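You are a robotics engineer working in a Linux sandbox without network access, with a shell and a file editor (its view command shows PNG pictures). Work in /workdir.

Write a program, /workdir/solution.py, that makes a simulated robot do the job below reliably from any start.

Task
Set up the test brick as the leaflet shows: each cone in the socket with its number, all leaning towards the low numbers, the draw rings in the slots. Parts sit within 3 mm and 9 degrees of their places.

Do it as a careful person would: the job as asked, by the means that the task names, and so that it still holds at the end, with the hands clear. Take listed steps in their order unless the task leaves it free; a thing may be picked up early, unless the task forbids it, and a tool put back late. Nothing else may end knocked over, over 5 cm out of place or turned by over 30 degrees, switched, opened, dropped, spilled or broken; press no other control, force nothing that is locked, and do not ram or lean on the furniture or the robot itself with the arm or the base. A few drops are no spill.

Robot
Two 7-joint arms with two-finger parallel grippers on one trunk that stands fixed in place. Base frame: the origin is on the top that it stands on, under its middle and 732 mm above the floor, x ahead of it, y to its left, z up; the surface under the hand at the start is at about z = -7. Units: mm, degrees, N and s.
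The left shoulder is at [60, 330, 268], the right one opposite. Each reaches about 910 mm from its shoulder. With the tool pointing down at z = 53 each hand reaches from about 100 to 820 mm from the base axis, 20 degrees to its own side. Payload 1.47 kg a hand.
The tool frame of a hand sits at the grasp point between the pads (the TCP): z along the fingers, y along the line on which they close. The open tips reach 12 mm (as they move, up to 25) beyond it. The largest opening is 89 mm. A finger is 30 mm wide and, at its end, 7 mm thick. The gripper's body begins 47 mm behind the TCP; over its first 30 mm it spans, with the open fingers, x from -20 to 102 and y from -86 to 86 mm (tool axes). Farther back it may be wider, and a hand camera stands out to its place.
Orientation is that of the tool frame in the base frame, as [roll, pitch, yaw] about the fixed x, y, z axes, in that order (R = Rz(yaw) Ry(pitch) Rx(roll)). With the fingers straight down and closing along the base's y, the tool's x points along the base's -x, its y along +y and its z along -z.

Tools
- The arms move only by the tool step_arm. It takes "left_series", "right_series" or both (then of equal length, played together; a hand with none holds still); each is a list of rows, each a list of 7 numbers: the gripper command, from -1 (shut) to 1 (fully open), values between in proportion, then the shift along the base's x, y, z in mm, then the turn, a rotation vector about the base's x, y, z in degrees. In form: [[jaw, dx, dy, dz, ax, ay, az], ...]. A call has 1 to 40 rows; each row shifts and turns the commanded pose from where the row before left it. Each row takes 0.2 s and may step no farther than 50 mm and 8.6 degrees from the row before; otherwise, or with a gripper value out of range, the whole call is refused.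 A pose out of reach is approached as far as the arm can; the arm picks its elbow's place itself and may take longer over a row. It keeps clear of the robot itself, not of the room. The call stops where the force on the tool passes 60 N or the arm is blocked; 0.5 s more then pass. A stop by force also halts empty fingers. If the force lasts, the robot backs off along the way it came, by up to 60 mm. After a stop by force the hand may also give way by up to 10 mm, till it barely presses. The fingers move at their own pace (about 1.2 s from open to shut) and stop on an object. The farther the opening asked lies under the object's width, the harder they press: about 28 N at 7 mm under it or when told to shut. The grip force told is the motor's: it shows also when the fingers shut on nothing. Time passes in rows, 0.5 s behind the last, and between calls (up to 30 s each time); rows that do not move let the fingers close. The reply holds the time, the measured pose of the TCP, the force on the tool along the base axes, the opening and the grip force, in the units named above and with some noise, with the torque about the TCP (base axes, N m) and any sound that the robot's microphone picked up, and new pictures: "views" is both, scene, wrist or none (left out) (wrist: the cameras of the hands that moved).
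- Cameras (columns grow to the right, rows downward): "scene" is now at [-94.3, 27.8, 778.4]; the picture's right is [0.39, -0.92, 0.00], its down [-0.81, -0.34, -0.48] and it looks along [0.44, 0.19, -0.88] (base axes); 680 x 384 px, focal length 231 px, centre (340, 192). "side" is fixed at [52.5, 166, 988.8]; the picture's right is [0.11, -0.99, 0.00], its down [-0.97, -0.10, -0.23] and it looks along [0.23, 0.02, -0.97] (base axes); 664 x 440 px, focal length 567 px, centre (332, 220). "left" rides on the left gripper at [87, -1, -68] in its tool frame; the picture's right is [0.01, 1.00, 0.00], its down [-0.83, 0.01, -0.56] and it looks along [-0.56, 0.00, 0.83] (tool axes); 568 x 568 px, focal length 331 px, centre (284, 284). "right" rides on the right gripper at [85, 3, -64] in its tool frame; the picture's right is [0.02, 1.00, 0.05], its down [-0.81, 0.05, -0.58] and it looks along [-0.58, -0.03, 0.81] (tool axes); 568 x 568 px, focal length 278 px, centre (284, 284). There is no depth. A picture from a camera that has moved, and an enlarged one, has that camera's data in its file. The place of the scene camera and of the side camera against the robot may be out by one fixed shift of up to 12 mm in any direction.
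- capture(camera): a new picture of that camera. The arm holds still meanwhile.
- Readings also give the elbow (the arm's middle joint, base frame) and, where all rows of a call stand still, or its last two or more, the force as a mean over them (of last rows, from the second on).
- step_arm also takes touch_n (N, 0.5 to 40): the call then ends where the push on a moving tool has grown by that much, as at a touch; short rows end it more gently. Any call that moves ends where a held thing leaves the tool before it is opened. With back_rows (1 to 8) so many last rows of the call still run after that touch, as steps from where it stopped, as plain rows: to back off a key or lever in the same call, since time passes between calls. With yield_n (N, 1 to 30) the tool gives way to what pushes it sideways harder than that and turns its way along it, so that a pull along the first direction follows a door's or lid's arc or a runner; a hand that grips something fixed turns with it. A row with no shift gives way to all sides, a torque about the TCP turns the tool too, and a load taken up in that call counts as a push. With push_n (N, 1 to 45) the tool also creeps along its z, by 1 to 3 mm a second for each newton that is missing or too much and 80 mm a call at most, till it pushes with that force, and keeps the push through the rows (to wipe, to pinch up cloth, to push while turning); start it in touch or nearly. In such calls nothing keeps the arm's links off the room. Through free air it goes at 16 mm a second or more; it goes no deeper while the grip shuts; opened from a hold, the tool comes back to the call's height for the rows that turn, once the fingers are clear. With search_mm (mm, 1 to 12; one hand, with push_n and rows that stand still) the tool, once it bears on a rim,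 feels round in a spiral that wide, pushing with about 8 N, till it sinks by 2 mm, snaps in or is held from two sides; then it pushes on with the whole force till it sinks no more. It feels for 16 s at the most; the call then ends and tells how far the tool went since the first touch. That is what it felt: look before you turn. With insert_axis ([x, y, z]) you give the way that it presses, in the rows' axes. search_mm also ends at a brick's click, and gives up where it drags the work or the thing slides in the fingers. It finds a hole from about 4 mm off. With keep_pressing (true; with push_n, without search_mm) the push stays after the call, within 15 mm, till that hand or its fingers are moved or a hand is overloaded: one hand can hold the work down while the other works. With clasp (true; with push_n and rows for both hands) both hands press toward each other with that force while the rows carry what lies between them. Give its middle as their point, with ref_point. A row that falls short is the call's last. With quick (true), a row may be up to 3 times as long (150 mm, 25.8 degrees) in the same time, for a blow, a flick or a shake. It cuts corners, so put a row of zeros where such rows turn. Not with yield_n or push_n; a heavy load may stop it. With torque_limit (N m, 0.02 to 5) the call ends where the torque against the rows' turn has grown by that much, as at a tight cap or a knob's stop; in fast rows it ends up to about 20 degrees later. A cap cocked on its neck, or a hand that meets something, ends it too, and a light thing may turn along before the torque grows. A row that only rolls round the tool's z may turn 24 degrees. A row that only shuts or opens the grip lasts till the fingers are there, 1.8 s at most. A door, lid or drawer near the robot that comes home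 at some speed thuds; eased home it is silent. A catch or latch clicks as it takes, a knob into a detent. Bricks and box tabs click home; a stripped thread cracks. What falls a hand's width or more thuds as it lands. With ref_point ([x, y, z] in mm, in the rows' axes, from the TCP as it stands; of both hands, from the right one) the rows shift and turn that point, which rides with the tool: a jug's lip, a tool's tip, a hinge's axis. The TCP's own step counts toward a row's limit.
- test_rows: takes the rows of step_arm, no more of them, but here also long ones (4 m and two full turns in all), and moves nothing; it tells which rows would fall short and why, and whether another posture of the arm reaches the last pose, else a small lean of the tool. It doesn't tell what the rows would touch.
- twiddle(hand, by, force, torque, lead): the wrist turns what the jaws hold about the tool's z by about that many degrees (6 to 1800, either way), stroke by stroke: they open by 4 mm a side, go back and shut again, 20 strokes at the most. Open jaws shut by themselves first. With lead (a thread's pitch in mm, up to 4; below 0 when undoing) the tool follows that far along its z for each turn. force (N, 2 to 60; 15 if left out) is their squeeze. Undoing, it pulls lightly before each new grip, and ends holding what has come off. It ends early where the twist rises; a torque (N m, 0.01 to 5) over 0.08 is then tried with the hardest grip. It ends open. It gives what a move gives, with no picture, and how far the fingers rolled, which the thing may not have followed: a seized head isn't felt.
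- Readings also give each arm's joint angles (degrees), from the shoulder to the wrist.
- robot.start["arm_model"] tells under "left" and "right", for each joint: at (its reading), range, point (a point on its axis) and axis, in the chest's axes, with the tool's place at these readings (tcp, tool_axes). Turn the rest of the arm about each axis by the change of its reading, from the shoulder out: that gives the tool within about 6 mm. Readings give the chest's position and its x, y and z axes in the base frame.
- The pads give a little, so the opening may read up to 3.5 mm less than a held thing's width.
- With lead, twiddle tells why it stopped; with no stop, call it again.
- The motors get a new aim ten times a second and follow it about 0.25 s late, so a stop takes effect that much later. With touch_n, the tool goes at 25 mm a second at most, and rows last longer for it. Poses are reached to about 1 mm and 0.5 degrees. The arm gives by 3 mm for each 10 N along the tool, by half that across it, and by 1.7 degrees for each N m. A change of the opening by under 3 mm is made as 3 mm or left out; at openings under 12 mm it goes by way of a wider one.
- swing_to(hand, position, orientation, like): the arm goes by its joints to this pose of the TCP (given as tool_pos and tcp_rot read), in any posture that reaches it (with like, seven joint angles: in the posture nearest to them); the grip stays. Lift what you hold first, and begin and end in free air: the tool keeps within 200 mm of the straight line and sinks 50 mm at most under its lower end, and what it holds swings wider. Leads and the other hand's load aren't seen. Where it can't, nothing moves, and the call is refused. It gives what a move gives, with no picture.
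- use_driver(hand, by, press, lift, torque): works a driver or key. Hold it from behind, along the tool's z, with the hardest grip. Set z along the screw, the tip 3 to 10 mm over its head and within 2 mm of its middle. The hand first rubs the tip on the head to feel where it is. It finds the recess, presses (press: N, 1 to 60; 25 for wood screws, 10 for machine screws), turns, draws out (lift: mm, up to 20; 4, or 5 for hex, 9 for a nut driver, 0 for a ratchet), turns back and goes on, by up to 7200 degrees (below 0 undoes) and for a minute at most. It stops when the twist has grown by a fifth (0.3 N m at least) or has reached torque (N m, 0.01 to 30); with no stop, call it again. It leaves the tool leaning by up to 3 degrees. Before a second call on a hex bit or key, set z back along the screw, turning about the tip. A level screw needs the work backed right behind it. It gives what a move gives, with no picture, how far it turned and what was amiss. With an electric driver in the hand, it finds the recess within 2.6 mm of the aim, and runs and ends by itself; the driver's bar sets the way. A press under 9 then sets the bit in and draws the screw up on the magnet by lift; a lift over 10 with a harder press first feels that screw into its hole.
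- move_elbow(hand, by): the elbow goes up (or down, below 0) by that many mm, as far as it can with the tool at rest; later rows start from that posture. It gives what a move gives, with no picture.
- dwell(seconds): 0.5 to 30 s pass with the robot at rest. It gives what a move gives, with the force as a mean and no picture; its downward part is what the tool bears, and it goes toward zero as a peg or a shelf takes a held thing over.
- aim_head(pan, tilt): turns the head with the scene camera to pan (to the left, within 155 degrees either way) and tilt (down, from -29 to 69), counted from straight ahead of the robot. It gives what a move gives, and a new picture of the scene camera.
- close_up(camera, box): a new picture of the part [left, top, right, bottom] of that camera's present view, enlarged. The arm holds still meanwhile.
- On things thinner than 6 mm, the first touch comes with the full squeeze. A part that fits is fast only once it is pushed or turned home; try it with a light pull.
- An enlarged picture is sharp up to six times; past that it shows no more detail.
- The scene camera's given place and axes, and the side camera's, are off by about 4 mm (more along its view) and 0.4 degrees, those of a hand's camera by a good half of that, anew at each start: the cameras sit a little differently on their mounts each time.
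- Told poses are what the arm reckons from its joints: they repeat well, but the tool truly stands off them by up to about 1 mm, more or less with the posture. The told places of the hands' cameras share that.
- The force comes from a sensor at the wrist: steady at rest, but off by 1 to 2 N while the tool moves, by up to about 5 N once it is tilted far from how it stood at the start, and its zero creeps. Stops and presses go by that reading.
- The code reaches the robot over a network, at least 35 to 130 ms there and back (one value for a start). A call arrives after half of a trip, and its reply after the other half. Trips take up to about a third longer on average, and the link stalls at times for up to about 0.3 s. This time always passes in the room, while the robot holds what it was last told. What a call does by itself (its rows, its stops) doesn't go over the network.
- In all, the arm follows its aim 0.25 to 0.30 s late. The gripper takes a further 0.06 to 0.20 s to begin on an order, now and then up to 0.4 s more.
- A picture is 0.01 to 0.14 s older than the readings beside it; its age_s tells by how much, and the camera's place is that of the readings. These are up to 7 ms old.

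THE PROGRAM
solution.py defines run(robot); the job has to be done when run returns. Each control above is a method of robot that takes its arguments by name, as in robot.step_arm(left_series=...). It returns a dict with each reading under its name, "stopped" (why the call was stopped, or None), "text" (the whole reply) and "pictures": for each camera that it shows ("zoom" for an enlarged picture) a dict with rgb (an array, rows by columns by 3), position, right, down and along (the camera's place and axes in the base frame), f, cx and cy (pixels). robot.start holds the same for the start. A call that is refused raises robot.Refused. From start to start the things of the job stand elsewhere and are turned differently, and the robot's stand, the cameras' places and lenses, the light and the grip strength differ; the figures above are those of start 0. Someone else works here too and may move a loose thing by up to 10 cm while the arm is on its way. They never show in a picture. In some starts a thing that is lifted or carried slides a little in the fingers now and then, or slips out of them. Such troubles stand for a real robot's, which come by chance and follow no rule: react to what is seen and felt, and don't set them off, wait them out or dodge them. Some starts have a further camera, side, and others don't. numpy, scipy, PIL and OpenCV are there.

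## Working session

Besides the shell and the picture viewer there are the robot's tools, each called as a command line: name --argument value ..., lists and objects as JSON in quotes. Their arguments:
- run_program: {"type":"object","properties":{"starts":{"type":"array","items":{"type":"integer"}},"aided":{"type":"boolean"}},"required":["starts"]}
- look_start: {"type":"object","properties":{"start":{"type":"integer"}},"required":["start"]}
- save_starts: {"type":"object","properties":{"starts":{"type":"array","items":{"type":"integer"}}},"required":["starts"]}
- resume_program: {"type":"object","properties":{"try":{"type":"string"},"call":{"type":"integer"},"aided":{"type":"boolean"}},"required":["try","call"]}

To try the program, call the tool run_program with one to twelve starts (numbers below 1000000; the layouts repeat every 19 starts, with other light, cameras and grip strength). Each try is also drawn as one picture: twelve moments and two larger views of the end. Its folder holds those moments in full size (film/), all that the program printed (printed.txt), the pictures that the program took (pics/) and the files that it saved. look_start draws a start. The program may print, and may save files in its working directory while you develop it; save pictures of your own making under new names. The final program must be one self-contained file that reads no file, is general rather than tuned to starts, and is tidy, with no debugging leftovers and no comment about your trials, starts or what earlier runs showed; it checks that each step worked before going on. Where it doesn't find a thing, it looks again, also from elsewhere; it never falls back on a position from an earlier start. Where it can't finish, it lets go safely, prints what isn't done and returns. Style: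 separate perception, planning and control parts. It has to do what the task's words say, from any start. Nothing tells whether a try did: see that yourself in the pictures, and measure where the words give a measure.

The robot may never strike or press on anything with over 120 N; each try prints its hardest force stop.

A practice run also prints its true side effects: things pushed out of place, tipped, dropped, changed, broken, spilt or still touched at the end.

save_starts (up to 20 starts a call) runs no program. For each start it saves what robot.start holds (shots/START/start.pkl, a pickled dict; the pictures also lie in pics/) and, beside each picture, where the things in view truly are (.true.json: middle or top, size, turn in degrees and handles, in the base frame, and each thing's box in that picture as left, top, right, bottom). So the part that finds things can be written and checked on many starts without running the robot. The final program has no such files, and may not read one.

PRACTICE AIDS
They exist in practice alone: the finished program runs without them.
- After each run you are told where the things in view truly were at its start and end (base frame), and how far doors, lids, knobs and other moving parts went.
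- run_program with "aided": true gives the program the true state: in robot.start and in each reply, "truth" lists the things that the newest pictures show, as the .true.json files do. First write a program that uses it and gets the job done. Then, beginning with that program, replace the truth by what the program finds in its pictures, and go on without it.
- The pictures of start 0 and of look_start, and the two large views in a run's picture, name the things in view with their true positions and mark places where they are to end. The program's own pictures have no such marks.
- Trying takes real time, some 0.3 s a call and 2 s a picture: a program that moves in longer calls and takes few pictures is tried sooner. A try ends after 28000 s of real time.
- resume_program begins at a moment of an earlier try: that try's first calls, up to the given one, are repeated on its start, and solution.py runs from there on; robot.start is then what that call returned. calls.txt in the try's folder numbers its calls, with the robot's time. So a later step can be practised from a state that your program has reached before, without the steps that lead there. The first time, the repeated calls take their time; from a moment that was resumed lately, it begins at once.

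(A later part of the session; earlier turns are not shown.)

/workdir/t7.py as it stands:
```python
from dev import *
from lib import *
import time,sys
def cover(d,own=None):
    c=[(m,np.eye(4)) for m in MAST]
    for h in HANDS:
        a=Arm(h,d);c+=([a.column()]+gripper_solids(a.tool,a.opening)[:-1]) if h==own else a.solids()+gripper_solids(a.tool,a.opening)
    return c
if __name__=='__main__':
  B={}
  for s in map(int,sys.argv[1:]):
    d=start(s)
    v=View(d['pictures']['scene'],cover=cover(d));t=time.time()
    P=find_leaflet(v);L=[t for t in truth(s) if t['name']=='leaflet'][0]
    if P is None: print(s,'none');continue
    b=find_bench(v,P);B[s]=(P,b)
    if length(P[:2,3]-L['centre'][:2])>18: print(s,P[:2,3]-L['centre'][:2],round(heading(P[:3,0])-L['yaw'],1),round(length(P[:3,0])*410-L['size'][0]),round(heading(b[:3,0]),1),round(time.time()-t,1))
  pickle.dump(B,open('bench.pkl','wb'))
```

```bash
cd /workdir && cat devtail.py e9.py sub.py st.py f.sh build.sh odd.py t40.py t41.py; ls runs | tail -30; df -h . | tail -1
```

```text
# ---------------- development only
import pickle as _pk, time as _tm, traceback as _tb, sys as _sys
np.set_printoptions(precision=1,suppress=True,linewidth=200)
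class _Rec:
    def __init__(s,robot):
        s._r=robot;s.start=robot.start;s.Refused=robot.Refused;s.log=[];s.n=0;s.truth=robot.start.get('truth');s._keep('start',{},robot.start)
    def _keep(s,name,k,r):
        r=dict(r);r['pictures']={c:{a:b for a,b in p.items() if a!='rgb'} for c,p in (r.get('pictures') or {}).items()};s.log.append((name,k,r))
    def __getattr__(s,name):
        def f(**k):
            try: r=getattr(s._r,name)(**k)
            except s.Refused as e: s.log.append((name,k,{'refused':str(e)}));_say('REFUSED',name,e);raise
            s.n+=1;s._keep(name,k,r)
            if r.get('pictures') and r.get('truth'): s.truth=r['truth']
            if r.get('stopped') and 'as was asked' not in r['stopped']: _say('STOP',r['stopped'])
            for l in r['text'].split('\n'):
                if 'sound' in l or 'short' in l or 'heard' in l: _say('  !',l[:200])
            return r
        return f
_R=None;_out=[]
def _say(*a):
    _out.append(f'[{_R.n if _R else 0}] '+' '.join(f'{x:.2f}' if isinstance(x,float) else str(x) for x in a))
    if _ECHO: _print(_out[-1])
_ECHO=False;_print=print
_P=[]
def print(*a): _say('>>',*a);_P.append(f'[{_R.n}] '+' '.join(map(str,a))[:110])
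def _vs(shape,pose):
    if pose is None: return 'None'
    c=apply(pose,shape.middle);o=f'{c} yaw {heading(pose[:3,0]):.1f} tilt {angle_between(pose[:3,2],Z):.1f}'
    T=[t for t in (_R.truth or []) if t['name']=={BRICK:'test brick',HOLDER:'cone holder',CONE:'firing cone',RING:'draw ring'}[shape]]
    if T:
        t=min(T,key=lambda t:length(c-t['centre']));e=wrap(heading(pose[:3,0])-t['yaw'])
        o+=f" ERR {c-t['centre']} {(wrap(2*e)/2 if shape is RING else e):.1f} t{t['tilt']}"
    return o
_N={BRICK:'brick',HOLDER:'holder',CONE:'cone',RING:'ring'}
def _spy(owner,name,show):
    f=owner[name] if isinstance(owner,dict) else getattr(owner,name)
    def g(*a,**k):
        r=f(*a,**k);show(_sys._getframe(1).f_code.co_name,r,*a,**k);return r
    owner.__setitem__(name,g) if isinstance(owner,dict) else setattr(owner,name,g)
_G=globals()
def _m(n): return lambda c,r,v,sh,*a,**k: c!='<genexpr>' and _say(' ',c,n,_N[sh],float(r.quality),_vs(sh,r.pose))
for _n in ('fit_block','fit_part','find_part','measure_block','find_tumbled'): _spy(_G,_n,_m(_n))
_spy(_G,'find_blocks',lambda c,r,v,sh,*a:_say('  find_blocks',_N[sh],[round(m.quality,2) for m in r],_vs(sh,best_of(r).pose)))
_spy(_G,'find_cone_in_hole',lambda c,r,*a:_say('  hole',r[0].quality,np.round(r[1]*100),_vs(CONE,r[0].pose)))
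_spy(_G,'find_blobs',lambda c,r,*a,**k:_say('  blobs',[b[0].astype(int).tolist() for b in r[:6]]))
_spy(_G,'calibrate',lambda c,r,*a:_say('calibrate',r))
_spy(World,'gauge',lambda c,r,w,b:_say('gauge',float(w.table),f'{w.scale:.4f}',[(t['size'],t['foot_top_z']) for t in _R.truth or [] if t['name']=='test brick']))
_spy(Job,'plan',lambda c,r,j,p,*a,**k:_say('CHOOSE',p.name,'- 99') if r is None else _say('CHOOSE',p.name,r.arm.name,float(r.cost),float(r.grip.cost),float(r.grip.width),r.arm.stance(r.grip.tool),r.arm.stance(r.goal@inverse(p.pose)@r.grip.tool)))
_spy(Body,'grip',lambda c,r,b,a,o:_say('  grip',float(o),float(a.opening),a.force))
_spy(Body,'settle',lambda c,r,b,a,t,within=.3:within<1 and _say('  settle',np.array(difference(t,a.tool)).ravel()))
_spy(Body,'follow',lambda c,r,b,a,p,**k:c!='move' and ('touch_n' in k or 'push_n' in k) and _say('  TOUCH',bool(r),np.array(difference(p[-1],a.tool)).ravel(),a.force,'push_n' in k and (r or [x for x in _R.log[-1][2]['text'].split('\n') if not x.startswith(('left','right','chest','head','t:'))]) or ''))
_run=run
def run(robot):
    global _R
    _R=_Rec(robot);t=_tm.process_time()
    try: _run(_R)
    except Exception: _say(_tb.format_exc());raise
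    finally:
        if not _ECHO: _pk.dump(_R.log,open('log.pkl','wb'));open('trace.txt','w').write('\n'.join(_out)+'\n');_print(*(_P if len(_P)<9 else _P[:6]+[f'({len(_P)})']+_P[-1:]),sep='\n');_print('cpu',round(_tm.process_time()-t))
def _held(c,r,j,arm,*a,**k):
    p=arm.tool@arm.hold;_say('  hold',np.array(difference(squared(_H.get(arm.part,arm.hold)),squared(arm.hold))).ravel(),float(arm.opening));_H[arm.part]=arm.hold
_H={}
_spy(Handler,'see_hold',_held)
_spy(Handler,'take',lambda c,r,j,p,t:_H.__setitem__(p,t.arm.hold))
def _seat(c,r,w,p):
    if p.carrier is BRICK: _say('  SEAT',p.name,r,np.array(min((length(apply(g,p.shape.middle)-p.middle()),gap(squared(g),squared(p.pose))[1]) for g in sorted(w.goals(p),key=lambda g:sum(gap(squared(g),squared(p.pose))))[:1])) if w.goals(p) else '')
_spy(World,'is_set',_seat)

def run(robot):
    np.set_printoptions(precision=1,suppress=True,linewidth=200)
    job=Job(robot);job.survey();w,b,pl,sc=job.world,job.body,job.pilot,job.scout
    part=w.cones[0];job.fetch(part);arm=job.hand_with(part);job.handler.withdraw()
    obs=Bodies(w.solids());c=[w.blocks[BRICK][:3,3],w.blocks[HOLDER][:3,3],arm.shoulder,np.zeros(3),*[r.middle() for r in w.rings]]
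    pts=np.random.default_rng(0).dirichlet(np.ones(len(c))*.4,3000)@np.array(c);pts[:,2]=w.table+10
    d=obs.distances(pts).min(0).clip(0,130)-np.abs(np.linalg.norm((pts-arm.shoulder)[:,:2],axis=1)-400)/4-(np.linalg.norm(pts[:,:2],axis=1)<200)*100
    spot=pts[d.argmax()];print('spot',spot,d.max())
    T=arm.tool@arm.hold;pl.travel(arm,nudged(shift(spot+[0,0,110]-T[:3,3])@arm.tool,[0,0,0,0,0,0]))
    b.move(arm,[nudged(shift(-95*Z)@arm.tool,[0,0,0,15,0,0])]);arm.part=None;b.grip(arm,40);part.last_seen=spot;job.handler.withdraw()
    for kind,pitch in (('wedge',0),('wedge',36),('end',0)):
        sc.locate(part);P=part.pose;print('pose',part.middle(),P[2,:3]*100)
        axis=unit((apply(P,[-CONE_LEAN,0,CONE_HEIGHT])-P[:3,3])*[1,1,0])
        if kind=='wedge': pt=apply(P,[0,0,9 if pitch else 20]);cl=np.cross(Z,axis);wd=17;op=35
        else: pt=apply(P,[-CONE_LEAN/2,0,CONE_HEIGHT/2]);cl=axis;wd=74*w.scale;op=88
        opts=[]
        for s in (1,-1):
            F=pad_frame(pt,s*cl);p=pitch*-np.sign(F[:3,0]@axis);F=F@turn(Y*p)
            corner=apply(F,-np.sign(p)*X*14);low=apply(F,rectangle(32,20))[:,2].min()
            T=shift([*(pt-corner)[:2],w.table-low])@F@shift(-Z*tip_reach(wd))
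            opts.append((pl.planner(arm,part).strain(hand_bodies(op),[shift(Z*8)@T]),s,T))
        cost,_,T=min(opts);print(kind,pitch,cost)
        if cost==np.inf: continue
        b.grip(arm,op);pl.travel(arm,shift(Z*40)@T);b.settle(arm,shift(Z*25)@T)
        b.follow(arm,[shift(-Z*12)@T],step=1,touch_n=3);print(' touch',(arm.tool-T)[2,3],arm.force)
        b.settle(arm,shift(Z*(0.3+0.3*arm.force[2].clip(0,9)+(tip_reach(wd)-tip_reach(op))*np.cos(np.radians(pitch))))@arm.tool,within=.2)
        b.grip(arm,0);print(' closed',arm.opening,arm.force,(arm.tool-T)[2,3]);b.zoom(arm.name,[pt],50)
        o=[]
        for k in range(3): o.append((b.follow(arm,[shift(Z*10)@arm.tool],step=5) is None,arm.opening))
        for k in range(3): b.call('dwell',seconds=8);o.append(arm.opening)
        b.zoom(arm.name,[pt+30*Z],50);print(' ',o)
        b.move(arm,[shift(-Z*24)@arm.tool],step=5) if arm.opening>5 else 0
        b.grip(arm,op);job.handler.withdraw()
def sub(f,a,b):
    f=[g for g in __import__('glob').glob(f'src/{f}_*.py')][0] if len(f)==1 else f
    s=open(f).read();assert s.count(a)==1,(f,s.count(a),a);open(f,'w').write(s.replace(a,b))
def cut(f,a,b,new):
    import glob
    s=open(glob.glob(f'src/{f}_*.py')[0]).read();i=s.index(a);j=s.index(b,i) if b else len(s);sub(f,s[i:j],new)
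"""state(run,n): replays a run with its own solution up to call n; returns module and job"""
import replay,numpy as np
def state(run,n):
    run='runs/'+run.replace('_','_start');m=replay.module(run+'/solution.py');m._ECHO=True;m._print=lambda *a:None;J=[]
    init=m.Job.__init__
    def i2(s,r): J.append(s);init(s,r)
    m.Job.__init__=i2
    try: m.run(replay.Fake(run,n))
    except replay.End: pass
    return m,J[0]
f () 
{ 
    awk -F'[][]' -v a=$2 -v b=$3 '$2>=a&&$2<=b' runs/$1/trace.txt | sed 's/  */ /g' | cut -c1-${4:-125}
}
cd /workdir; cat src/[a-z]_*.py > lib.py; cat lib.py devtail.py $1 > solution.py
import sys,glob,re,numpy as np
for f in sorted(glob.glob(f'runs/{sys.argv[1]}*/trace.txt')):
    print('==',f[5:-10]);g=False
    for l in open(f):
        l=re.sub(r'\s+',' ',l.strip());w=l.split(' ')
        v=lambda:np.array(re.findall(r'\[([^\]]*)\]',l)[1].split(),float)
        if len(w)<2: continue
        if w[1]=='gauge': g=True
        if (w[1] in('>>','!','STOP','REFUSED','Traceback') or w[1]=='TOUCH' and not 5.5<v()[2]<8.8 or w[1]=='hold' and np.abs(v()).max()>2.5
            or len(w)>4 and g and (w[2] in('fit_part','find_part') and float(w[4])<(.85 if w[2]=="fit_part" else .72) or w[2]=='fit_block' and float(w[4])<.65) or w[1]=='CHOOSE' and float(w[5])>7 or w[1]=='SEAT' and '[' in l[6:] and (v()[0]>1.6 or v()[1]>4)): print(l[:420 if w[1]=="TOUCH" else 170])
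from t12 import *
class Bd:
    def other(s,a): return s.arms[a is s.arms[0]]
def job(s):
    w=true_world(s);j=Job.__new__(Job);b=Bd();b.arms=w.arms;j.world=w;j.body=b;j.pilot=Pilot(b,w);A=j.pilot.arms
    for a,o in (A[::-1],A):
        P=Planner(w,a,o);h=hand_bodies(88)
        for T in P.parking_places(h):
            if (r:=next(P.routes(h,T,4),None)): a.tool=T;a.joints=r.joints;break
    j.pilot.parked={A[1]};return j,w
if __name__=='__main__':
 for s in map(int,sys.argv[2:]):
    j,w=job(s);rng=np.random.default_rng(s+int(sys.argv[1]));out=f'{s:2d}'
    for p in w.parts:
        if p.pose is None: continue
        g=w.goals(p)[0];a=p.middle();obs=Bodies(w.solids(p)+[x.column() for x in w.arms]+[(m,np.eye(4)) for m in MAST])
        while 1:
            c=a+rng.uniform(0,.6)*(g[:3,3]-a)+rng.normal(size=3)*35;k=rng.integers(1,len(RESTS[p.shape]))
            P=turn(Z*rng.uniform(0,360))@scaling(w.scale)@RESTS[p.shape][k];P=shift((c-apply(P,p.shape.middle))*[1,1,0])@P
            bl=w.block_under(p,P);P[2,3]+=w.blocks[bl][2,3] if bl else w.table
            if obs.gaps(Bodies(p.shape.placed(np.eye(4))),P).min()>-.2: break
        w.place(p,P);t0=time.time()
        try:
            t=j.plan(p);kind='G' if any(is_near(t.goal,x,1,1) for x in w.goals(p)) else 'S' if t.goal[2,2]>.8 else 'P';r=f'{kind}{t.cost:.0f}'
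        except Setback: r='XXX';pickle.dump(P,open(f'v/fail_{s}_{w.parts.index(p)}.pkl','wb'))
        out+=f" {p.name[0]}{k}{ {BRICK:'b',HOLDER:'h',None:''}[bl]}:{r}({time.time()-t0:.0f}s)";w.place(p,g)
    print(out,flush=True)
from t40 import *
ims=[]
for f in sorted(glob.glob('v/fail_*.pkl'))[:30]:
    s,k=map(int,f[7:-4].split('_'));w=true_world(s);P=pickle.load(open(f,'rb'))
    for p in w.parts[:k]:
        if p.pose is not None: w.place(p,w.goals(p)[0])
    p=w.parts[k];w.place(p,P);c=p.middle();im=np.full((260,260,3),255,np.uint8)
    for col,S in (((0,0,0),w.solids(p)+[a.column() for a in w.arms]+[(m,np.eye(4)) for m in MAST[::2]]),((255,0,0),p.solids(P))):
        for so,T in S: cv2.polylines(im,[cv2.convexHull(np.int32((apply(T,so.corners)-c)[:,:2]*[.7,-.7]+130))],True,col)
    cv2.putText(im,f[7:-4],(3,12),0,.5,(0,0,255));im[0]=im[:,0]=128;ims.append(im)
mont(ims,'v/a.png',6)
011_start18
011_start23
011_start29
012_start19
012_start20
012_start21
012_start22
012_start32
012_start36
013_start39
013_start42
013_start48
013_start50
013_start51
013_start53
013_start55
013_start56
017_start55
018_start51
018_start55
018_start64
018_start73
018_start76
018_start77
018_start80
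018_start94
019_start48
019_start64
019_start76
019_start94
/dev/vda        252G  4.0G   78G   5% /
```

```bash
cd /workdir && sh build.sh && python -c "import solution" && cat t12.py replay.py show.py | head -120
```

```text
from t7 import *
B=pickle.load(open('bench.pkl','rb'))
def tpose(t,sh,sc): 
    P=turn(Z*t['yaw'])@scaling(sc);return shift(t['centre']-apply(P,sh.middle))@P
def true_world(s):
    w=World(*B[s],[Arm(h,start(s)) for h in HANDS]);T=truth(s);b=[t for t in T if t['name']=='test brick'][0]
    w.scale=b['size'][0]/228;w.table=b['foot_top_z'][0];w.blocks[BRICK]=tpose(b,BRICK,w.scale)
    for t in T:
        if t['name']=='cone holder': w.blocks[HOLDER]=tpose(t,HOLDER,w.scale)
    for p,t in zip(w.cones,[t for t in T if t['name']=='firing cone']): w.place(p,tpose(t,CONE,w.scale))
    if HOLDER in w.blocks:
        rng=np.random.default_rng(s)
        for p,k in zip(w.cones,rng.permutation(5)): w.place(p,w.blocks[HOLDER]@upright(HOLES[k]-10*Z,rng.uniform(0,360)))
    for p,t in zip(w.rings,[t for t in T if t['name']=='draw ring']): w.place(p,tpose(t,RING,w.scale))
    return w
def put(a,T): a.tool=T;a.joints=a.posture(T)
if __name__=='__main__':
  for s in map(int,sys.argv[1:]):
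    d=start(s);w=true_world(s);A=[Arm(h,d) for h in HANDS];t0=time.time()
    A.sort(key=lambda a:length((a.shoulder-w.area()[:3,3])[:2]))
    out=f'{s:2d} {A[0].name[0]} wall'+str([int(-apply(inverse(w.wall),a.shoulder)[1]) for a in A])
    for a,o in (A[::-1],A):
        P=Planner(w,a,o);h=hand_bodies(88)
        for T in P.parking_places(h):
            if (r:=next(P.routes(h,T,4),None)): a.tool=T;a.joints=r.joints;out+=f' park {a.stance(T)[:3]}';break
        else: out+=' NOPARK'
    for p in w.cones+sorted(w.rings,key=lambda p:0 if p.pose is None else length(p.middle())):
        if p.pose is None: out+=' ?';continue
        out+=' '
        for a,o in (A,A[::-1]):
            P=Planner(w,a,o,[p]);f=P.transfers(p,p.pose,w.goals(p))
            out+=(f'{f[0].cost:.1f}' if f else '-')
            if f and f[0].cost<7: break
            out+='/'
        w.place(p,f[0].goal if f else w.goals(p)[0])
    print(out,f'{time.time()-t0:.0f}s',flush=True)
"""replay.py RUN : replays a run with its own solution.py and stores the perception calls as cases."""
import sys,pickle,glob,importlib.util,numpy as np,os,json
from PIL import Image
class End(BaseException): pass
def load_log(run):
    L=pickle.load(open(run+'/log.pkl','rb'))
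    nums=sorted({os.path.basename(f).split('_')[0] for f in glob.glob(run+'/pics/*.png')},key=int);i=0
    for n,k,r in L:
        if r.get('pictures'):
            for c,p in r['pictures'].items(): p['file']=f'{run}/pics/{nums[i]}_{c}.png'
            i+=1
    return L
def with_rgb(p): return dict(p,rgb=np.array(Image.open(p['file']).convert('RGB')))
class Fake:
    class Refused(Exception): pass
    def __init__(s,run,upto=10**9):
        s.L=load_log(run);s.i=0;s.upto=upto;s.start=s.get(0)
    def get(s,i):
        r=dict(s.L[i][2]);r['pictures']={c:with_rgb(p) for c,p in (r.get('pictures') or {}).items()};return r
    def __getattr__(s,name):
        def f(**k):
            s.i+=1
            if s.i>=len(s.L) or s.i>s.upto or s.L[s.i][0]!=name: raise End(s.i,name)
            if 'refused' in s.L[s.i][2]: raise s.Refused(s.L[s.i][2]['refused'])
            return s.get(s.i)
        return f
def module(path):
    sp=importlib.util.spec_from_file_location('sol',path);m=importlib.util.module_from_spec(sp);sp.loader.exec_module(m);return m
def cases(run):
    if os.path.exists(run+'/cases.pkl'): return pickle.load(open(run+'/cases.pkl','rb'))
    m=module(run+'/solution.py');m._ECHO=True;m._print=lambda *a:None;out=[]
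    init=m.View.__init__
    def vi(s,p,offset=(0,0,0),cover=()):
        init(s,p,offset,cover);s._src=({k:v for k,v in p.items() if k!='rgb'},offset)
    m.View.__init__=vi
    def enc(a):
        if isinstance(a,m.View): return ('#view',*a._src,enc(a.cover))
        if isinstance(a,m.Shape): return ('#shape',m._N[a].upper())
        if isinstance(a,m.Solid): return ('#solid',a.corners)
        if isinstance(a,(list,tuple)): return [enc(x) for x in a]
        return a
    for name in ('fit_block','fit_part','find_part','measure_block','find_blocks','find_cone_in_hole','find_blobs'):
        def wrap(f,name=name):
            def g(*a,**k):
                c=sys._getframe(1).f_code.co_name;r=f(*a,**k)
                if c!='<genexpr>': out.append(dict(run=run,n=m._R.n,fn=name,caller=c,args=enc(a),kw={x:enc(y) for x,y in k.items()},result=enc(r),truth=m._R.truth))
                return r
            return g
        if hasattr(m,name): setattr(m,name,wrap(getattr(m,name)))
    try: m.run(Fake(run))
    except End as e: print('replay ended',e)
    except Exception as e: print('exception',repr(e))
    pickle.dump(out,open(run+'/cases.pkl','wb'));return out
_S={}
def dec(a,lib):
    if isinstance(a,tuple):
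        if a[0]=='#view': return lib.View(with_rgb(a[1]),a[2],dec(a[3],lib))
        if a[0]=='#shape': return getattr(lib,a[1])
        if a[0]=='#solid':
            k=a[1].tobytes()
            for sh in (lib.BRICK,lib.HOLDER):
                if a[1].shape==(8,3) and np.abs(a[1]-sh.solids[0].corners).max()<1: return sh.solids[0]
            if k not in _S: _S[k]=lib.Solid(a[1])
            return _S[k]
    if isinstance(a,list): return [dec(x,lib) for x in a]
    return a
if __name__=='__main__':
    for r in sys.argv[1:]: print(r,len(cases(r)))
"""show.py RUN:N[:fn] ... draws the stored (or re-run with -r) results"""
from dev import *;import lib,replay,sys;from lib import *
def overlay(c,rerun=False):
    a=replay.dec(c['args'],lib);v=a[0]
    r=getattr(lib,c['fn'])(*a,**{k:replay.dec(x,lib) for k,x in c['kw'].items()}) if rerun else c['result']
    if c['fn']=='find_cone_in_hole': r=r[0];sh=CONE;oth=a[2]
    else: sh=a[1];oth=next((x for x in a[2:] if isinstance(x,list) and x and isinstance(x[0],list) and isinstance(x[0][0],Solid)),[])
    if c['fn']=='find_blocks': r=r[0] if r else (0,None)
    q,pose=r;im=np.ascontiguousarray(np.uint8(np.clip(v.rgb*min(2,110/v.rgb.mean()),0,255)))
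    if pose is not None:
        s=Sighting(v,sh,v.likeness(colour_in(v,part_mask(v,sh,pose))) if sh in(CONE,RING) else None,oth);s.find_edges(pose,2);im=draw(s,pose,im)
    cv2.putText(im,f"{c['run'][5:]}:{c['n']} {c['caller']} {q:.2f}",(5,18),0,.6,(255,255,0),2);return im
if __name__=='__main__':
    ims=[]
    for x in sys.argv[1:]:
        if x[0]=='-': continue
```

run_program --starts '[51,55,111,112,113,114,115,116]' --aided true

```text
start 51: the program ran to its end; ended at 489 s after 361 calls; force stops 0; side effects: none; picture: runs/020_start51/film.png
truly, at the start (base frame, mm): firing cone middle [248.0, 46.0, 44.0], turned -97.0 degrees; firing cone middle [392.0, 60.0, 44.0], turned -60.0 degrees; firing cone middle [280.0, -6.0, 44.0], turned -144.0 degrees; firing cone middle [367.0, 6.0, 44.0], turned 152.0 degrees; firing cone middle [321.0, 54.0, 44.0], turned 26.0 degrees; draw ring middle [913.0, -162.0, 26.0], turned 74.0 degrees; draw ring middle [541.0, 66.0, 26.0], turned -160.0 degrees; draw ring middle [812.0, -157.0, 26.0], turned -118.0 degrees; cone holder middle [323.0, 28.0, 7.0], turned 6.0 degrees; leaflet middle [685.0, 204.0, 136.0], turned -15.0 degrees; test brick middle [611.0, -128.0, 14.0], turned 37.0 degrees
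truly, at the end (base frame, mm): firing cone middle [528.0, -160.0, 58.0], turned 38.0 degrees; firing cone middle [561.0, -133.0, 58.0], turned 37.0 degrees; firing cone middle [596.0, -108.0, 58.0], turned 37.0 degrees; firing cone middle [629.0, -82.0, 58.0], turned 37.0 degrees; firing cone middle [662.0, -57.0, 58.0], turned 37.0 degrees; draw ring middle [327.0, 1.0, 24.0], turned 21.0 degrees; draw ring middle [633.0, -154.0, 49.0], turned -143.0 degrees; draw ring middle [576.0, -197.0, 49.0], turned 37.0 degrees; leaflet middle [685.0, 204.0, 136.0], turned -15.0 degrees
[251] stopped in row 4 (right hand): the force on the tool changed by as much as was asked; the commanded pose now l
[265] there is nothing under ring 1
[279] there is nothing under ring 1
[292] there is nothing under ring 1
[300] the place for ring 1 is not where it was
[317] ring 1 does not stand as it was put
(17)
[361] Not done: ring 1.
cpu 84

start 55: the program ran to its end; ended at 323 s after 256 calls; force stops 0; side effects: none; picture: runs/020_start55/film.png
truly, at the start (base frame, mm): firing cone middle [72.0, -105.0, 45.0], turned -12.0 degrees; firing cone middle [116.0, -143.0, 45.0], turned 82.0 degrees; firing cone middle [203.0, -48.0, 45.0], turned 80.0 degrees; firing cone middle [136.0, -76.0, 45.0], turned -5.0 degrees; firing cone middle [194.0, -109.0, 45.0], turned -113.0 degrees; draw ring middle [589.0, -305.0, 28.0], turned 55.0 degrees; draw ring middle [536.0, -225.0, 28.0], turned 159.0 degrees; draw ring middle [611.0, -164.0, 28.0], turned -149.0 degrees; leaflet middle [575.0, 148.0, 131.0], turned -30.0 degrees; test brick middle [429.0, -46.0, 16.0], turned -15.0 degrees
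truly, at the end (base frame, mm): firing cone middle [358.0, 5.0, 59.0], turned -15.0 degrees; firing cone middle [399.0, -6.0, 59.0], turned -15.0 degrees; firing cone middle [439.0, -16.0, 59.0], turned -15.0 degrees; firing cone middle [480.0, -28.0, 59.0], turned -15.0 degrees; firing cone middle [520.0, -39.0, 59.0], turned -15.0 degrees; draw ring middle [493.0, -93.0, 50.0], turned -15.0 degrees; draw ring middle [358.0, -56.0, 50.0], turned 165.0 degrees; draw ring middle [426.0, -75.0, 50.0], turned 165.0 degrees; leaflet middle [575.0, 148.0, 131.0], turned -30.0 degrees
[256] All cones and rings sit in the brick.
cpu 48

start 111: the program ran to its end; ended at 332 s after 268 calls; force stops 0; side effects: none; picture: runs/020_start111/film.png
truly, at the start (base frame, mm): firing cone middle [575.0, 190.0, 37.0], turned -33.0 degrees; firing cone middle [517.0, 143.0, 37.0], turned 28.0 degrees; firing cone middle [629.0, 229.0, 37.0], turned 152.0 degrees; firing cone middle [508.0, 201.0, 37.0], turned -55.0 degrees; firing cone middle [573.0, 253.0, 37.0], turned -170.0 degrees; draw ring middle [107.0, 101.0, 20.0], turned -141.0 degrees; draw ring middle [282.0, -49.0, 20.0], turned 47.0 degrees; draw ring middle [155.0, -5.0, 20.0], turned -3.0 degrees; leaflet middle [502.0, -105.0, 120.0], turned -133.0 degrees; cone holder middle [558.0, 207.0, 2.0], turned -141.0 degrees; test brick middle [274.0, 135.0, 9.0], turned -133.0 degrees
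truly, at the end (base frame, mm): firing cone middle [351.0, 175.0, 50.0], turned -132.0 degrees; firing cone middle [324.0, 145.0, 50.0], turned -131.0 degrees; firing cone middle [297.0, 116.0, 50.0], turned -133.0 degrees; firing cone middle [269.0, 86.0, 50.0], turned -132.0 degrees; firing cone middle [242.0, 57.0, 50.0], turned -133.0 degrees; draw ring middle [209.0, 104.0, 41.0], turned -132.0 degrees; draw ring middle [254.0, 152.0, 41.0], turned 47.0 degrees; draw ring middle [299.0, 202.0, 41.0], turned 48.0 degrees; leaflet middle [502.0, -105.0, 120.0], turned -133.0 degrees
[268] All cones and rings sit in the brick.
cpu 48

start 112: the program ran to its end; ended at 350 s after 257 calls; force stops 0; side effects: none; picture: runs/020_start112/film.png
truly, at the start (base frame, mm): firing cone middle [72.0, -105.0, 45.0], turned -12.0 degrees; firing cone middle [116.0, -143.0, 45.0], turned 82.0 degrees; firing cone middle [203.0, -48.0, 45.0], turned 80.0 degrees; firing cone middle [136.0, -76.0, 45.0], turned -5.0 degrees; firing cone middle [194.0, -109.0, 45.0], turned -113.0 degrees; draw ring middle [589.0, -305.0, 28.0], turned 55.0 degrees; draw ring middle [536.0, -225.0, 28.0], turned 159.0 degrees; draw ring middle [611.0, -164.0, 28.0], turned -149.0 degrees; leaflet middle [575.0, 148.0, 131.0], turned -30.0 degrees; test brick middle [429.0, -46.0, 16.0], turned -15.0 degrees; cone holder middle [147.0, -100.0, 9.0], turned 22.0 degrees
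truly, at the end (base frame, mm): firing cone middle [352.0, 0.0, 59.0], turned -15.0 degrees; firing cone middle [392.0, -11.0, 59.0], turned -16.0 degrees; firing cone middle [433.0, -23.0, 59.0], turned -15.0 degrees; firing cone middle [474.0, -33.0, 59.0], turned -15.0 degrees; firing cone middle [514.0, -45.0, 59.0], turned -15.0 degrees; draw ring middle [487.0, -98.0, 50.0], turned -15.0 degrees; draw ring middle [419.0, -80.0, 50.0], turned 165.0 degrees; draw ring middle [352.0, -62.0, 50.0], turned 165.0 degrees; leaflet middle [575.0, 148.0, 131.0], turned -30.0 degrees
[257] All cones and rings sit in the brick.
cpu 43

start 113: the program ran to its end; ended at 355 s after 276 calls; force stops 0; side effects: none; picture: runs/020_start113/film.png
truly, at the start (base frame, mm): firing cone middle [322.0, 403.0, 41.0], turned -96.0 degrees; firing cone middle [345.0, 344.0, 41.0], turned 16.0 degrees; firing cone middle [446.0, 452.0, 41.0], turned 144.0 degrees; firing cone middle [388.0, 467.0, 41.0], turned 33.0 degrees; firing cone middle [392.0, 401.0, 41.0], turned -15.0 degrees; draw ring middle [86.0, -175.0, 22.0], turned 82.0 degrees; draw ring middle [179.0, -14.0, 22.0], turned 158.0 degrees; draw ring middle [129.0, 186.0, 22.0], turned -114.0 degrees; leaflet middle [541.0, -12.0, 135.0], turned -134.0 degrees; test brick middle [333.0, 155.0, 10.0], turned -137.0 degrees; cone holder middle [373.0, 417.0, 3.0], turned -134.0 degrees
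truly, at the end (base frame, mm): firing cone middle [416.0, 195.0, 55.0], turned -137.0 degrees; firing cone middle [385.0, 166.0, 55.0], turned -137.0 degrees; firing cone middle [353.0, 137.0, 55.0], turned -137.0 degrees; firing cone middle [322.0, 107.0, 55.0], turned -137.0 degrees; firing cone middle [290.0, 78.0, 55.0], turned -137.0 degrees; draw ring middle [257.0, 131.0, 45.0], turned 43.0 degrees; draw ring middle [363.0, 229.0, 45.0], turned -138.0 degrees; draw ring middle [310.0, 180.0, 45.0], turned 43.0 degrees; leaflet middle [541.0, -12.0, 135.0], turned -134.0 degrees
[276] All cones and rings sit in the brick.
cpu 45

start 114: the program ran to its end; ended at 340 s after 258 calls; force stops 0; side effects: none; picture: runs/020_start114/film.png
truly, at the start (base frame, mm): firing cone middle [342.0, 445.0, 38.0], turned 35.0 degrees; firing cone middle [401.0, 444.0, 38.0], turned 9.0 degrees; firing cone middle [322.0, 315.0, 38.0], turned 41.0 degrees; firing cone middle [294.0, 371.0, 38.0], turned -14.0 degrees; firing cone middle [359.0, 380.0, 38.0], turned -120.0 degrees; draw ring middle [411.0, 247.0, 21.0], turned -5.0 degrees; draw ring middle [192.0, -4.0, 21.0], turned 97.0 degrees; draw ring middle [353.0, 32.0, 21.0], turned -73.0 degrees; leaflet middle [564.0, 125.0, 122.0], turned -92.0 degrees; test brick middle [256.0, 150.0, 9.0], turned -100.0 degrees; cone holder middle [338.0, 395.0, 2.0], turned -123.0 degrees
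truly, at the end (base frame, mm): firing cone middle [300.0, 227.0, 52.0], turned -100.0 degrees; firing cone middle [292.0, 186.0, 52.0], turned -100.0 degrees; firing cone middle [284.0, 145.0, 52.0], turned -100.0 degrees; firing cone middle [277.0, 104.0, 52.0], turned -100.0 degrees; firing cone middle [270.0, 65.0, 52.0], turned -100.0 degrees; draw ring middle [214.0, 87.0, 42.0], turned -100.0 degrees; draw ring middle [240.0, 223.0, 42.0], turned 80.0 degrees; draw ring middle [227.0, 155.0, 42.0], turned -101.0 degrees; leaflet middle [564.0, 125.0, 122.0], turned -92.0 degrees; brush jar middle [465.0, -392.0, 59.0], turned 134.0 degrees
[258] All cones and rings sit in the brick.
cpu 44

start 115: the program ran to its end; ended at 561 s after 391 calls; force stops 0; side effects: none; picture: runs/020_start115/film.png
truly, at the start (base frame, mm): firing cone middle [233.0, -84.0, 42.0], turned -94.0 degrees; firing cone middle [215.0, -18.0, 42.0], turned -135.0 degrees; firing cone middle [198.0, -138.0, 42.0], turned -66.0 degrees; firing cone middle [251.0, -149.0, 42.0], turned -141.0 degrees; firing cone middle [176.0, -55.0, 42.0], turned -166.0 degrees; draw ring middle [318.0, -262.0, 25.0], turned 178.0 degrees; draw ring middle [602.0, -474.0, 25.0], turned 73.0 degrees; draw ring middle [444.0, -346.0, 25.0], turned 44.0 degrees; test brick middle [470.0, -156.0, 14.0], turned -47.0 degrees; leaflet middle [635.0, -24.0, 136.0], turned -41.0 degrees; cone holder middle [211.0, -90.0, 7.0], turned -74.0 degrees
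truly, at the end (base frame, mm): firing cone middle [439.0, -83.0, 55.0], turned -47.0 degrees; firing cone middle [466.0, -113.0, 55.0], turned -47.0 degrees; firing cone middle [493.0, -142.0, 55.0], turned -47.0 degrees; firing cone middle [520.0, -172.0, 55.0], turned -48.0 degrees; firing cone middle [546.0, -201.0, 55.0], turned -47.0 degrees; draw ring middle [498.0, -230.0, 46.0], turned 132.0 degrees; draw ring middle [409.0, -132.0, 46.0], turned 133.0 degrees; draw ring middle [453.0, -181.0, 46.0], turned 133.0 degrees; leaflet middle [635.0, -24.0, 136.0], turned -41.0 degrees
[87] the right arm has no clear way
[144] the right arm has no clear way
[145] the right arm has no clear way
[145] the right arm has no clear way
[204] the right arm has no clear way
[255] the right arm has no clear way
[390] All cones and rings sit in the brick.
cpu 75

start 116: the program ran to its end; ended at 522 s after 398 calls; force stops 0; side effects: none; picture: runs/020_start116/film.png
truly, at the start (base frame, mm): firing cone middle [547.0, 252.0, 44.0], turned 53.0 degrees; firing cone middle [674.0, 319.0, 44.0], turned -97.0 degrees; firing cone middle [623.0, 354.0, 44.0], turned 173.0 degrees; firing cone middle [545.0, 310.0, 44.0], turned -38.0 degrees; firing cone middle [608.0, 291.0, 44.0], turned 48.0 degrees; draw ring middle [83.0, 150.0, 27.0], turned -90.0 degrees; draw ring middle [203.0, 28.0, 27.0], turned 73.0 degrees; draw ring middle [459.0, 85.0, 27.0], turned -91.0 degrees; leaflet middle [555.0, -22.0, 128.0], turned -142.0 degrees; test brick middle [347.0, 128.0, 15.0], turned -90.0 degrees; cone holder middle [597.0, 310.0, 7.0], turned -152.0 degrees
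truly, at the end (base frame, mm): firing cone middle [377.0, 212.0, 58.0], turned -90.0 degrees; firing cone middle [377.0, 170.0, 58.0], turned -90.0 degrees; firing cone middle [377.0, 127.0, 58.0], turned -90.0 degrees; firing cone middle [377.0, 86.0, 58.0], turned -90.0 degrees; firing cone middle [377.0, 44.0, 58.0], turned -90.0 degrees; draw ring middle [318.0, 196.0, 49.0], turned 90.0 degrees; draw ring middle [318.0, 125.0, 49.0], turned 90.0 degrees; draw ring middle [318.0, 56.0, 49.0], turned 89.0 degrees; leaflet middle [555.0, -22.0, 128.0], turned -142.0 degrees
[226] ring 1 cannot be found
[326] ring 1 slipped out of the fingers
[398] All cones and rings sit in the brick.
cpu 113
```

```bash
cd /workdir && python odd.py 020_start51 | cut -c1-260; python odd.py 020_start55 | cut -c1-200
```

```text
== 020_start51
[82] hold [ 0.8 -2.2 1. 4.7 -0.1 0.3] 11.30
[106] hold [ 0.8 -2.2 -0.2 3.3 0.3 -0.8] 11.30
[159] hold [ 0.1 2.7 -0. -3.2 -0.2 0.1] 11.50
[164] TOUCH True [ 0.5 -0.2 14.7 0.2 -0.1 0. ] [ 0.1 -0.3 -0.2]
[165] TOUCH False [-1.7 -1. -7.8 -0.1 -0.7 -1.4] [ 2.6 -1.9 8.7] ['the right tool went since the first touch: [-1.8, -1.2, -0.3]']
[223] TOUCH True [ 0.6 0.8 9.5 -0.2 -0.2 0.1] [0.5 0.6 1. ]
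[232] CHOOSE ring 1 right 13.78 9.48 44.42 [ 11.5 859.2 38.8 -26.1 -49.5 -27.8] [ 52.9 438.3 57.4 -37.8 41.3 -137.5]
[249] see_hold fit_part ring 0.32 [326.2 7.3 174.8] yaw -174.7 tilt 2.7 ERR [ 1.2 -0.7 19.8] 7.3 t36
[249] see_hold fit_part ring 0.47 [326.5 7.3 171.8] yaw -176.9 tilt 5.5 ERR [ 1.5 -0.7 16.8] 5.1 t36
[249] see_hold fit_part ring 0.50 [327.2 2.1 167. ] yaw -178.4 tilt 14.2 ERR [ 2.2 -5.9 12. ] 3.6 t36
[249] see_hold fit_part ring 0.50 [327.7 -0.4 157.6] yaw -178.2 tilt 14.3 ERR [ 2.7 -8.4 2.6] 3.8 t36
[249] see_hold fit_part ring 0.50 [327.8 -0.8 156.3] yaw -178.0 tilt 14.3 ERR [ 2.8 -8.8 1.3] 4.0 t36
[251] >> stopped in row 4 (right hand): the force on the tool changed by as much as was asked; the commanded pose now lies on the row's line, as far along as the tool got
[257] see_hold fit_part ring 0.47 [324.6 7. 172. ] yaw 94.3 tilt 3.8 ERR [-0.4 -2. 16. ] 6.3 t37
[257] see_hold fit_part ring 0.48 [324.6 7.1 171.4] yaw 94.3 tilt 3.7 ERR [-0.4 -1.9 15.4] 6.3 t37
[257] see_hold fit_part ring 0.48 [324.4 7.1 170.2] yaw 94.3 tilt 3.5 ERR [-0.6 -1.9 14.2] 6.3 t37
[257] see_hold fit_part ring 0.48 [332.8 7.6 162.1] yaw 93.9 tilt 11.7 ERR [ 7.8 -1.4 6.1] 5.9 t37
[257] see_hold fit_part ring 0.50 [319.5 5.5 154.6] yaw 98.0 tilt 6.9 ERR [-5.5 -3.5 -1.4] 10.0 t37
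[260] see_hold fit_part ring 0.45 [325.8 8.6 61.9] yaw 94.8 tilt 3.7 ERR [-0.2 -1.4 16.9] 6.8 t38
[260] see_hold fit_part ring 0.46 [325.8 8.4 62.5] yaw 94.3 tilt 3.6 ERR [-0.2 -1.6 17.5] 6.3 t38
[260] see_hold fit_part ring 0.51 [322. 7.9 56.4] yaw 93.6 tilt 8.3 ERR [-4. -2.1 11.4] 5.6 t38
[260] see_hold fit_part ring 0.48 [322.6 8.5 52. ] yaw 94.3 tilt 4.7 ERR [-3.4 -1.5 7. ] 6.3 t38
[260] see_hold fit_part ring 0.48 [324.7 8. 39.6] yaw 92.6 tilt 4.6 ERR [-1.3 -2. -5.4] 4.6 t38
[263] TOUCH False [ 1.5 -0.3 0.8 0.3 0. 0.3] [0.4 0.2 3.7]
[264] TOUCH False [ 0.6 0.6 0.8 -0.1 -0. -0.2] [ 1. -0.6 6.6]
[265] TOUCH False [ 0.2 0.5 0.8 0. -0.1 -0.2] [1.6 0.5 6.1]
[265] >> there is nothing under ring 1
[272] see_hold fit_part ring 0.25 [327.1 6.7 176. ] yaw 65.9 tilt 0.3 ERR [ 7.1 -5.3 14. ] 14.9 t84
[272] see_hold fit_part ring 0.40 [329.5 5.2 177.5] yaw 65.0 tilt 8.9 ERR [ 9.5 -6.8 15.5] 14.0 t84
[272] see_hold fit_part ring 0.40 [329.6 5.1 171. ] yaw 64.3 tilt 15.6 ERR [ 9.6 -6.9 9. ] 13.3 t84
[272] see_hold fit_part ring 0.39 [329.2 5.3 164.9] yaw 64.1 tilt 19.6 ERR [ 9.2 -6.7 2.9] 13.1 t84
[272] see_hold fit_part ring 0.39 [321.1 10.8 153.4] yaw 66.2 tilt 2.3 ERR [ 1.1 -1.2 -8.6] 15.2 t84
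[275] see_hold fit_part ring 0.26 [324.7 6.8 61.3] yaw 65.3 tilt 1.3 ERR [ 5.7 -6.2 13.3] 14.3 t84
[275] see_hold fit_part ring 0.39 [327.8 5.4 64.2] yaw 63.8 tilt 6.7 ERR [ 8.8 -7.6 16.2] 12.8 t84
[275] see_hold fit_part ring 0.38 [327.9 6.3 55.8] yaw 65.0 tilt 12.1 ERR [ 8.9 -6.7 7.8] 14.0 t84
[275] see_hold fit_part ring 0.39 [321.2 9.5 46.7] yaw 63.4 tilt 1.5 ERR [ 2.2 -3.5 -1.3] 12.4 t84
[275] see_hold fit_part ring 0.44 [320.3 10.9 39.7] yaw 65.7 tilt 2.4 ERR [ 1.3 -2.1 -8.3] 14.7 t84
[277] TOUCH False [ 0.5 0.1 1.4 -0.1 -0.1 -0.1] [-0.3 -0.4 3.2]
[278] TOUCH False [ 0.5 0.1 1.2 0. -0.1 -0. ] [ 0.2 -1. 5.5]
[279] TOUCH False [ 0.5 0.2 1.1 0. -0.1 -0. ] [-0.3 -1.6 8.4]
[279] >> there is nothing under ring 1
[285] see_hold fit_part ring 0.28 [325. 7.4 173.7] yaw 35.2 tilt 1.0 ERR [ 2. -7.6 10.7] 14.2 t91
[285] see_hold fit_part ring 0.39 [328.1 3.7 173.5] yaw 36.3 tilt 19.0 ERR [ 5.1 -11.3 10.5] 15.3 t91
[285] see_hold fit_part ring 0.38 [329.9 1.9 172.2] yaw 34.9 tilt 23.5 ERR [ 6.9 -13.1 9.2] 13.9 t91
[285] see_hold fit_part ring 0.36 [324.7 11.4 161.3] yaw 35.4 tilt 3.3 ERR [ 1.7 -3.6 -1.7] 14.4 t91
[285] see_hold fit_part ring 0.36 [331.4 -0.1 152.4] yaw 35.9 tilt 14.8 ERR [ 8.4 -15.1 -10.6] 14.9 t91
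[288] see_hold fit_part ring 0.27 [324.9 8. 60.6] yaw 35.3 tilt 1.3 ERR [ 1.9 -8. 11.6] 14.3 t91
[288] see_hold fit_part ring 0.36 [327.6 4.5 62.1] yaw 35.6 tilt 3.3 ERR [ 4.6 -11.5 13.1] 14.6 t91
[288] see_hold fit_part ring 0.35 [324.4 9. 54. ] yaw 34.9 tilt 1.2 ERR [ 1.4 -7. 5. ] 13.9 t91
[288] see_hold fit_part ring 0.40 [324.2 12.4 45. ] yaw 35.2 tilt 3.2 ERR [ 1.2 -3.6 -4. ] 14.2 t91
[288] see_hold fit_part ring 0.41 [322.4 13.7 39.5] yaw 35.4 tilt 2.2 ERR [-0.6 -2.3 -9.5] 14.4 t91
[290] TOUCH False [ 0.4 0.3 0.9 0.1 -0. -0. ] [-1. -0.2 2. ]
[291] TOUCH False [ 0.5 0.3 0.9 0.1 -0. -0. ] [-1.4 -0.3 3.6]
[292] TOUCH False [ 0.4 0.2 1. 0. -0.2 -0. ] [-0.4 0.8 5.2]
[292] >> there is nothing under ring 1
[297] see_hold fit_part ring 0.30 [328.3 6. 175.1] yaw -114.2 tilt 1.3 ERR [-3.7 4. 13.1] 14.8 t91
[297] see_hold fit_part ring 0.38 [322. 8.8 177. ] yaw -115.1 tilt 6.2 ERR [-10. 6.8 15. ] 13.9 t91
[297] see_hold fit_part ring 0.38 [323.2 7.9 168. ] yaw -113.8 tilt 9.5 ERR [-8.8 5.9 6. ] 15.2 t91
[297] see_hold fit_part ring 0.40 [329.8 5.9 159.1] yaw -115.0 tilt 1.7 ERR [-2.2 3.9 -2.9] 14.0 t91
[297] see_hold fit_part ring 0.41 [330.2 5.4 153.7] yaw -113.9 tilt 0.7 ERR [-1.8 3.4 -8.3] 15.1 t91
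[300] align fit_block holder 0.57 [323.6 28.3 6.1] yaw 5.4 tilt 0.0 ERR [ 0.6 0.3 -0.9] -0.6 t0
[300] >> the place for ring 1 is not where it was
[308] see_hold fit_part ring 0.36 [324.5 11. 174.8] yaw -144.7 tilt 1.9 ERR [-3.5 9. 12.8] 15.3 t87
[308] see_hold fit_part ring 0.38 [324.3 11.1 174.3] yaw -144.3 tilt 2.4 ERR [-3.7 9.1 12.3] 15.7 t87
[308] see_hold fit_part ring 0.40 [327.5 8.5 165.3] yaw -147.5 tilt 2.9 ERR [-0.5 6.5 3.3] 12.5 t87
[308] see_hold fit_part ring 0.41 [327.4 5.8 159.2] yaw -146.0 tilt 1.6 ERR [-0.6 3.8 -2.8] 14.0 t87
[308] see_hold fit_part ring 0.43 [327.6 4. 152.3] yaw -144.0 tilt 2.4 ERR [-0.4 2. -9.7] 16.0 t87
[311] see_hold fit_part ring 0.33 [325.3 9.4 61. ] yaw -144.7 tilt 2.2 ERR [-2.7 8.4 14. ] 15.3 t87
[311] see_hold fit_part ring 0.39 [322.2 11.9 61.9] yaw -143.1 tilt 4.1 ERR [-5.8 10.9 14.9] 16.9 t87
[311] see_hold fit_part ring 0.39 [324.4 10.7 54.9] yaw -146.4 tilt 13.4 ERR [-3.6 9.7 7.9] 13.6 t87
[311] see_hold fit_part ring 0.39 [325.1 10.1 49.6] yaw -146.6 tilt 15.4 ERR [-2.9 9.1 2.6] 13.4 t87
[311] see_hold fit_part ring 0.43 [328.6 2.5 39.2] yaw -144.7 tilt 2.4 ERR [ 0.6 1.5 -7.8] 15.3 t87
[313] TOUCH False [-0.8 0.2 1.4 -0.1 -0. -0.1] [0.2 0.4 1.6]
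[314] TOUCH True [-0.7 0.4 1.2 0. 0. -0. ] [ 0.8 0. -0.2]
[317] recognise fit_part ring 0.37 [326.2 11.2 42.9] yaw -147.3 tilt 5.5 ERR [-0.8 10.2 18.9] 11.7 t91
[317] recognise fit_part ring 0.38 [320.6 10. 42.1] yaw -149.2 tilt 5.5 ERR [-6.4 9. 18.1] 9.8 t91
[317] >> ring 1 does not stand as it was put
[322] recognise fit_part ring 0.30 [324.9 7.4 42.4] yaw -143.0 tilt 0.7 ERR [-2.1 6.4 18.4] 16.0 t91
[322] recognise fit_part ring 0.39 [327.5 7.4 41.7] yaw -139.2 tilt 3.0 ERR [ 0.5 6.4 17.7] 19.8 t91
[323] >> there is no way to take ring 1
[327] >> there is no way to take ring 1
[331] >> there is no way to take ring 1
[335] recognise fit_part ring 0.25 [315.4 -2.1 5.2] yaw 20.2 tilt 90.2 ERR [-11.6 -3.1 -18.8] -0.8 t91
[335] >> there is no way to take ring 1
[339] >> there is no way to take ring 1
[343] >> there is no way to take ring 1
[347] >> there is no way to take ring 1
[351] >> there is no way to take ring 1
[355] >> there is no way to take ring 1
[359] >> there is no way to take ring 1
[361] >> Not done: ring 1.
== 020_start55
[215] hold [-0.2 0.2 4.6 0. 0.2 0.2] 14.80
[254] recognise fit_part ring 0.82 [492.7 -92.6 50. ] yaw 165.1 tilt 0.4 ERR [-0.3 0.4 0. ] 0.1 t0
[254] recognise fit_part ring 0.82 [358.4 -55.5 50.1] yaw -12.7 tilt 0.9 ERR [0.4 0.5 0.1] 2.3 t0
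[254] recognise fit_part ring 0.83 [425.6 -74.6 50. ] yaw 165.1 tilt 0.5 ERR [-0.4 0.4 -0. ] 0.1 t0
[256] >> All cones and rings sit in the brick.
```

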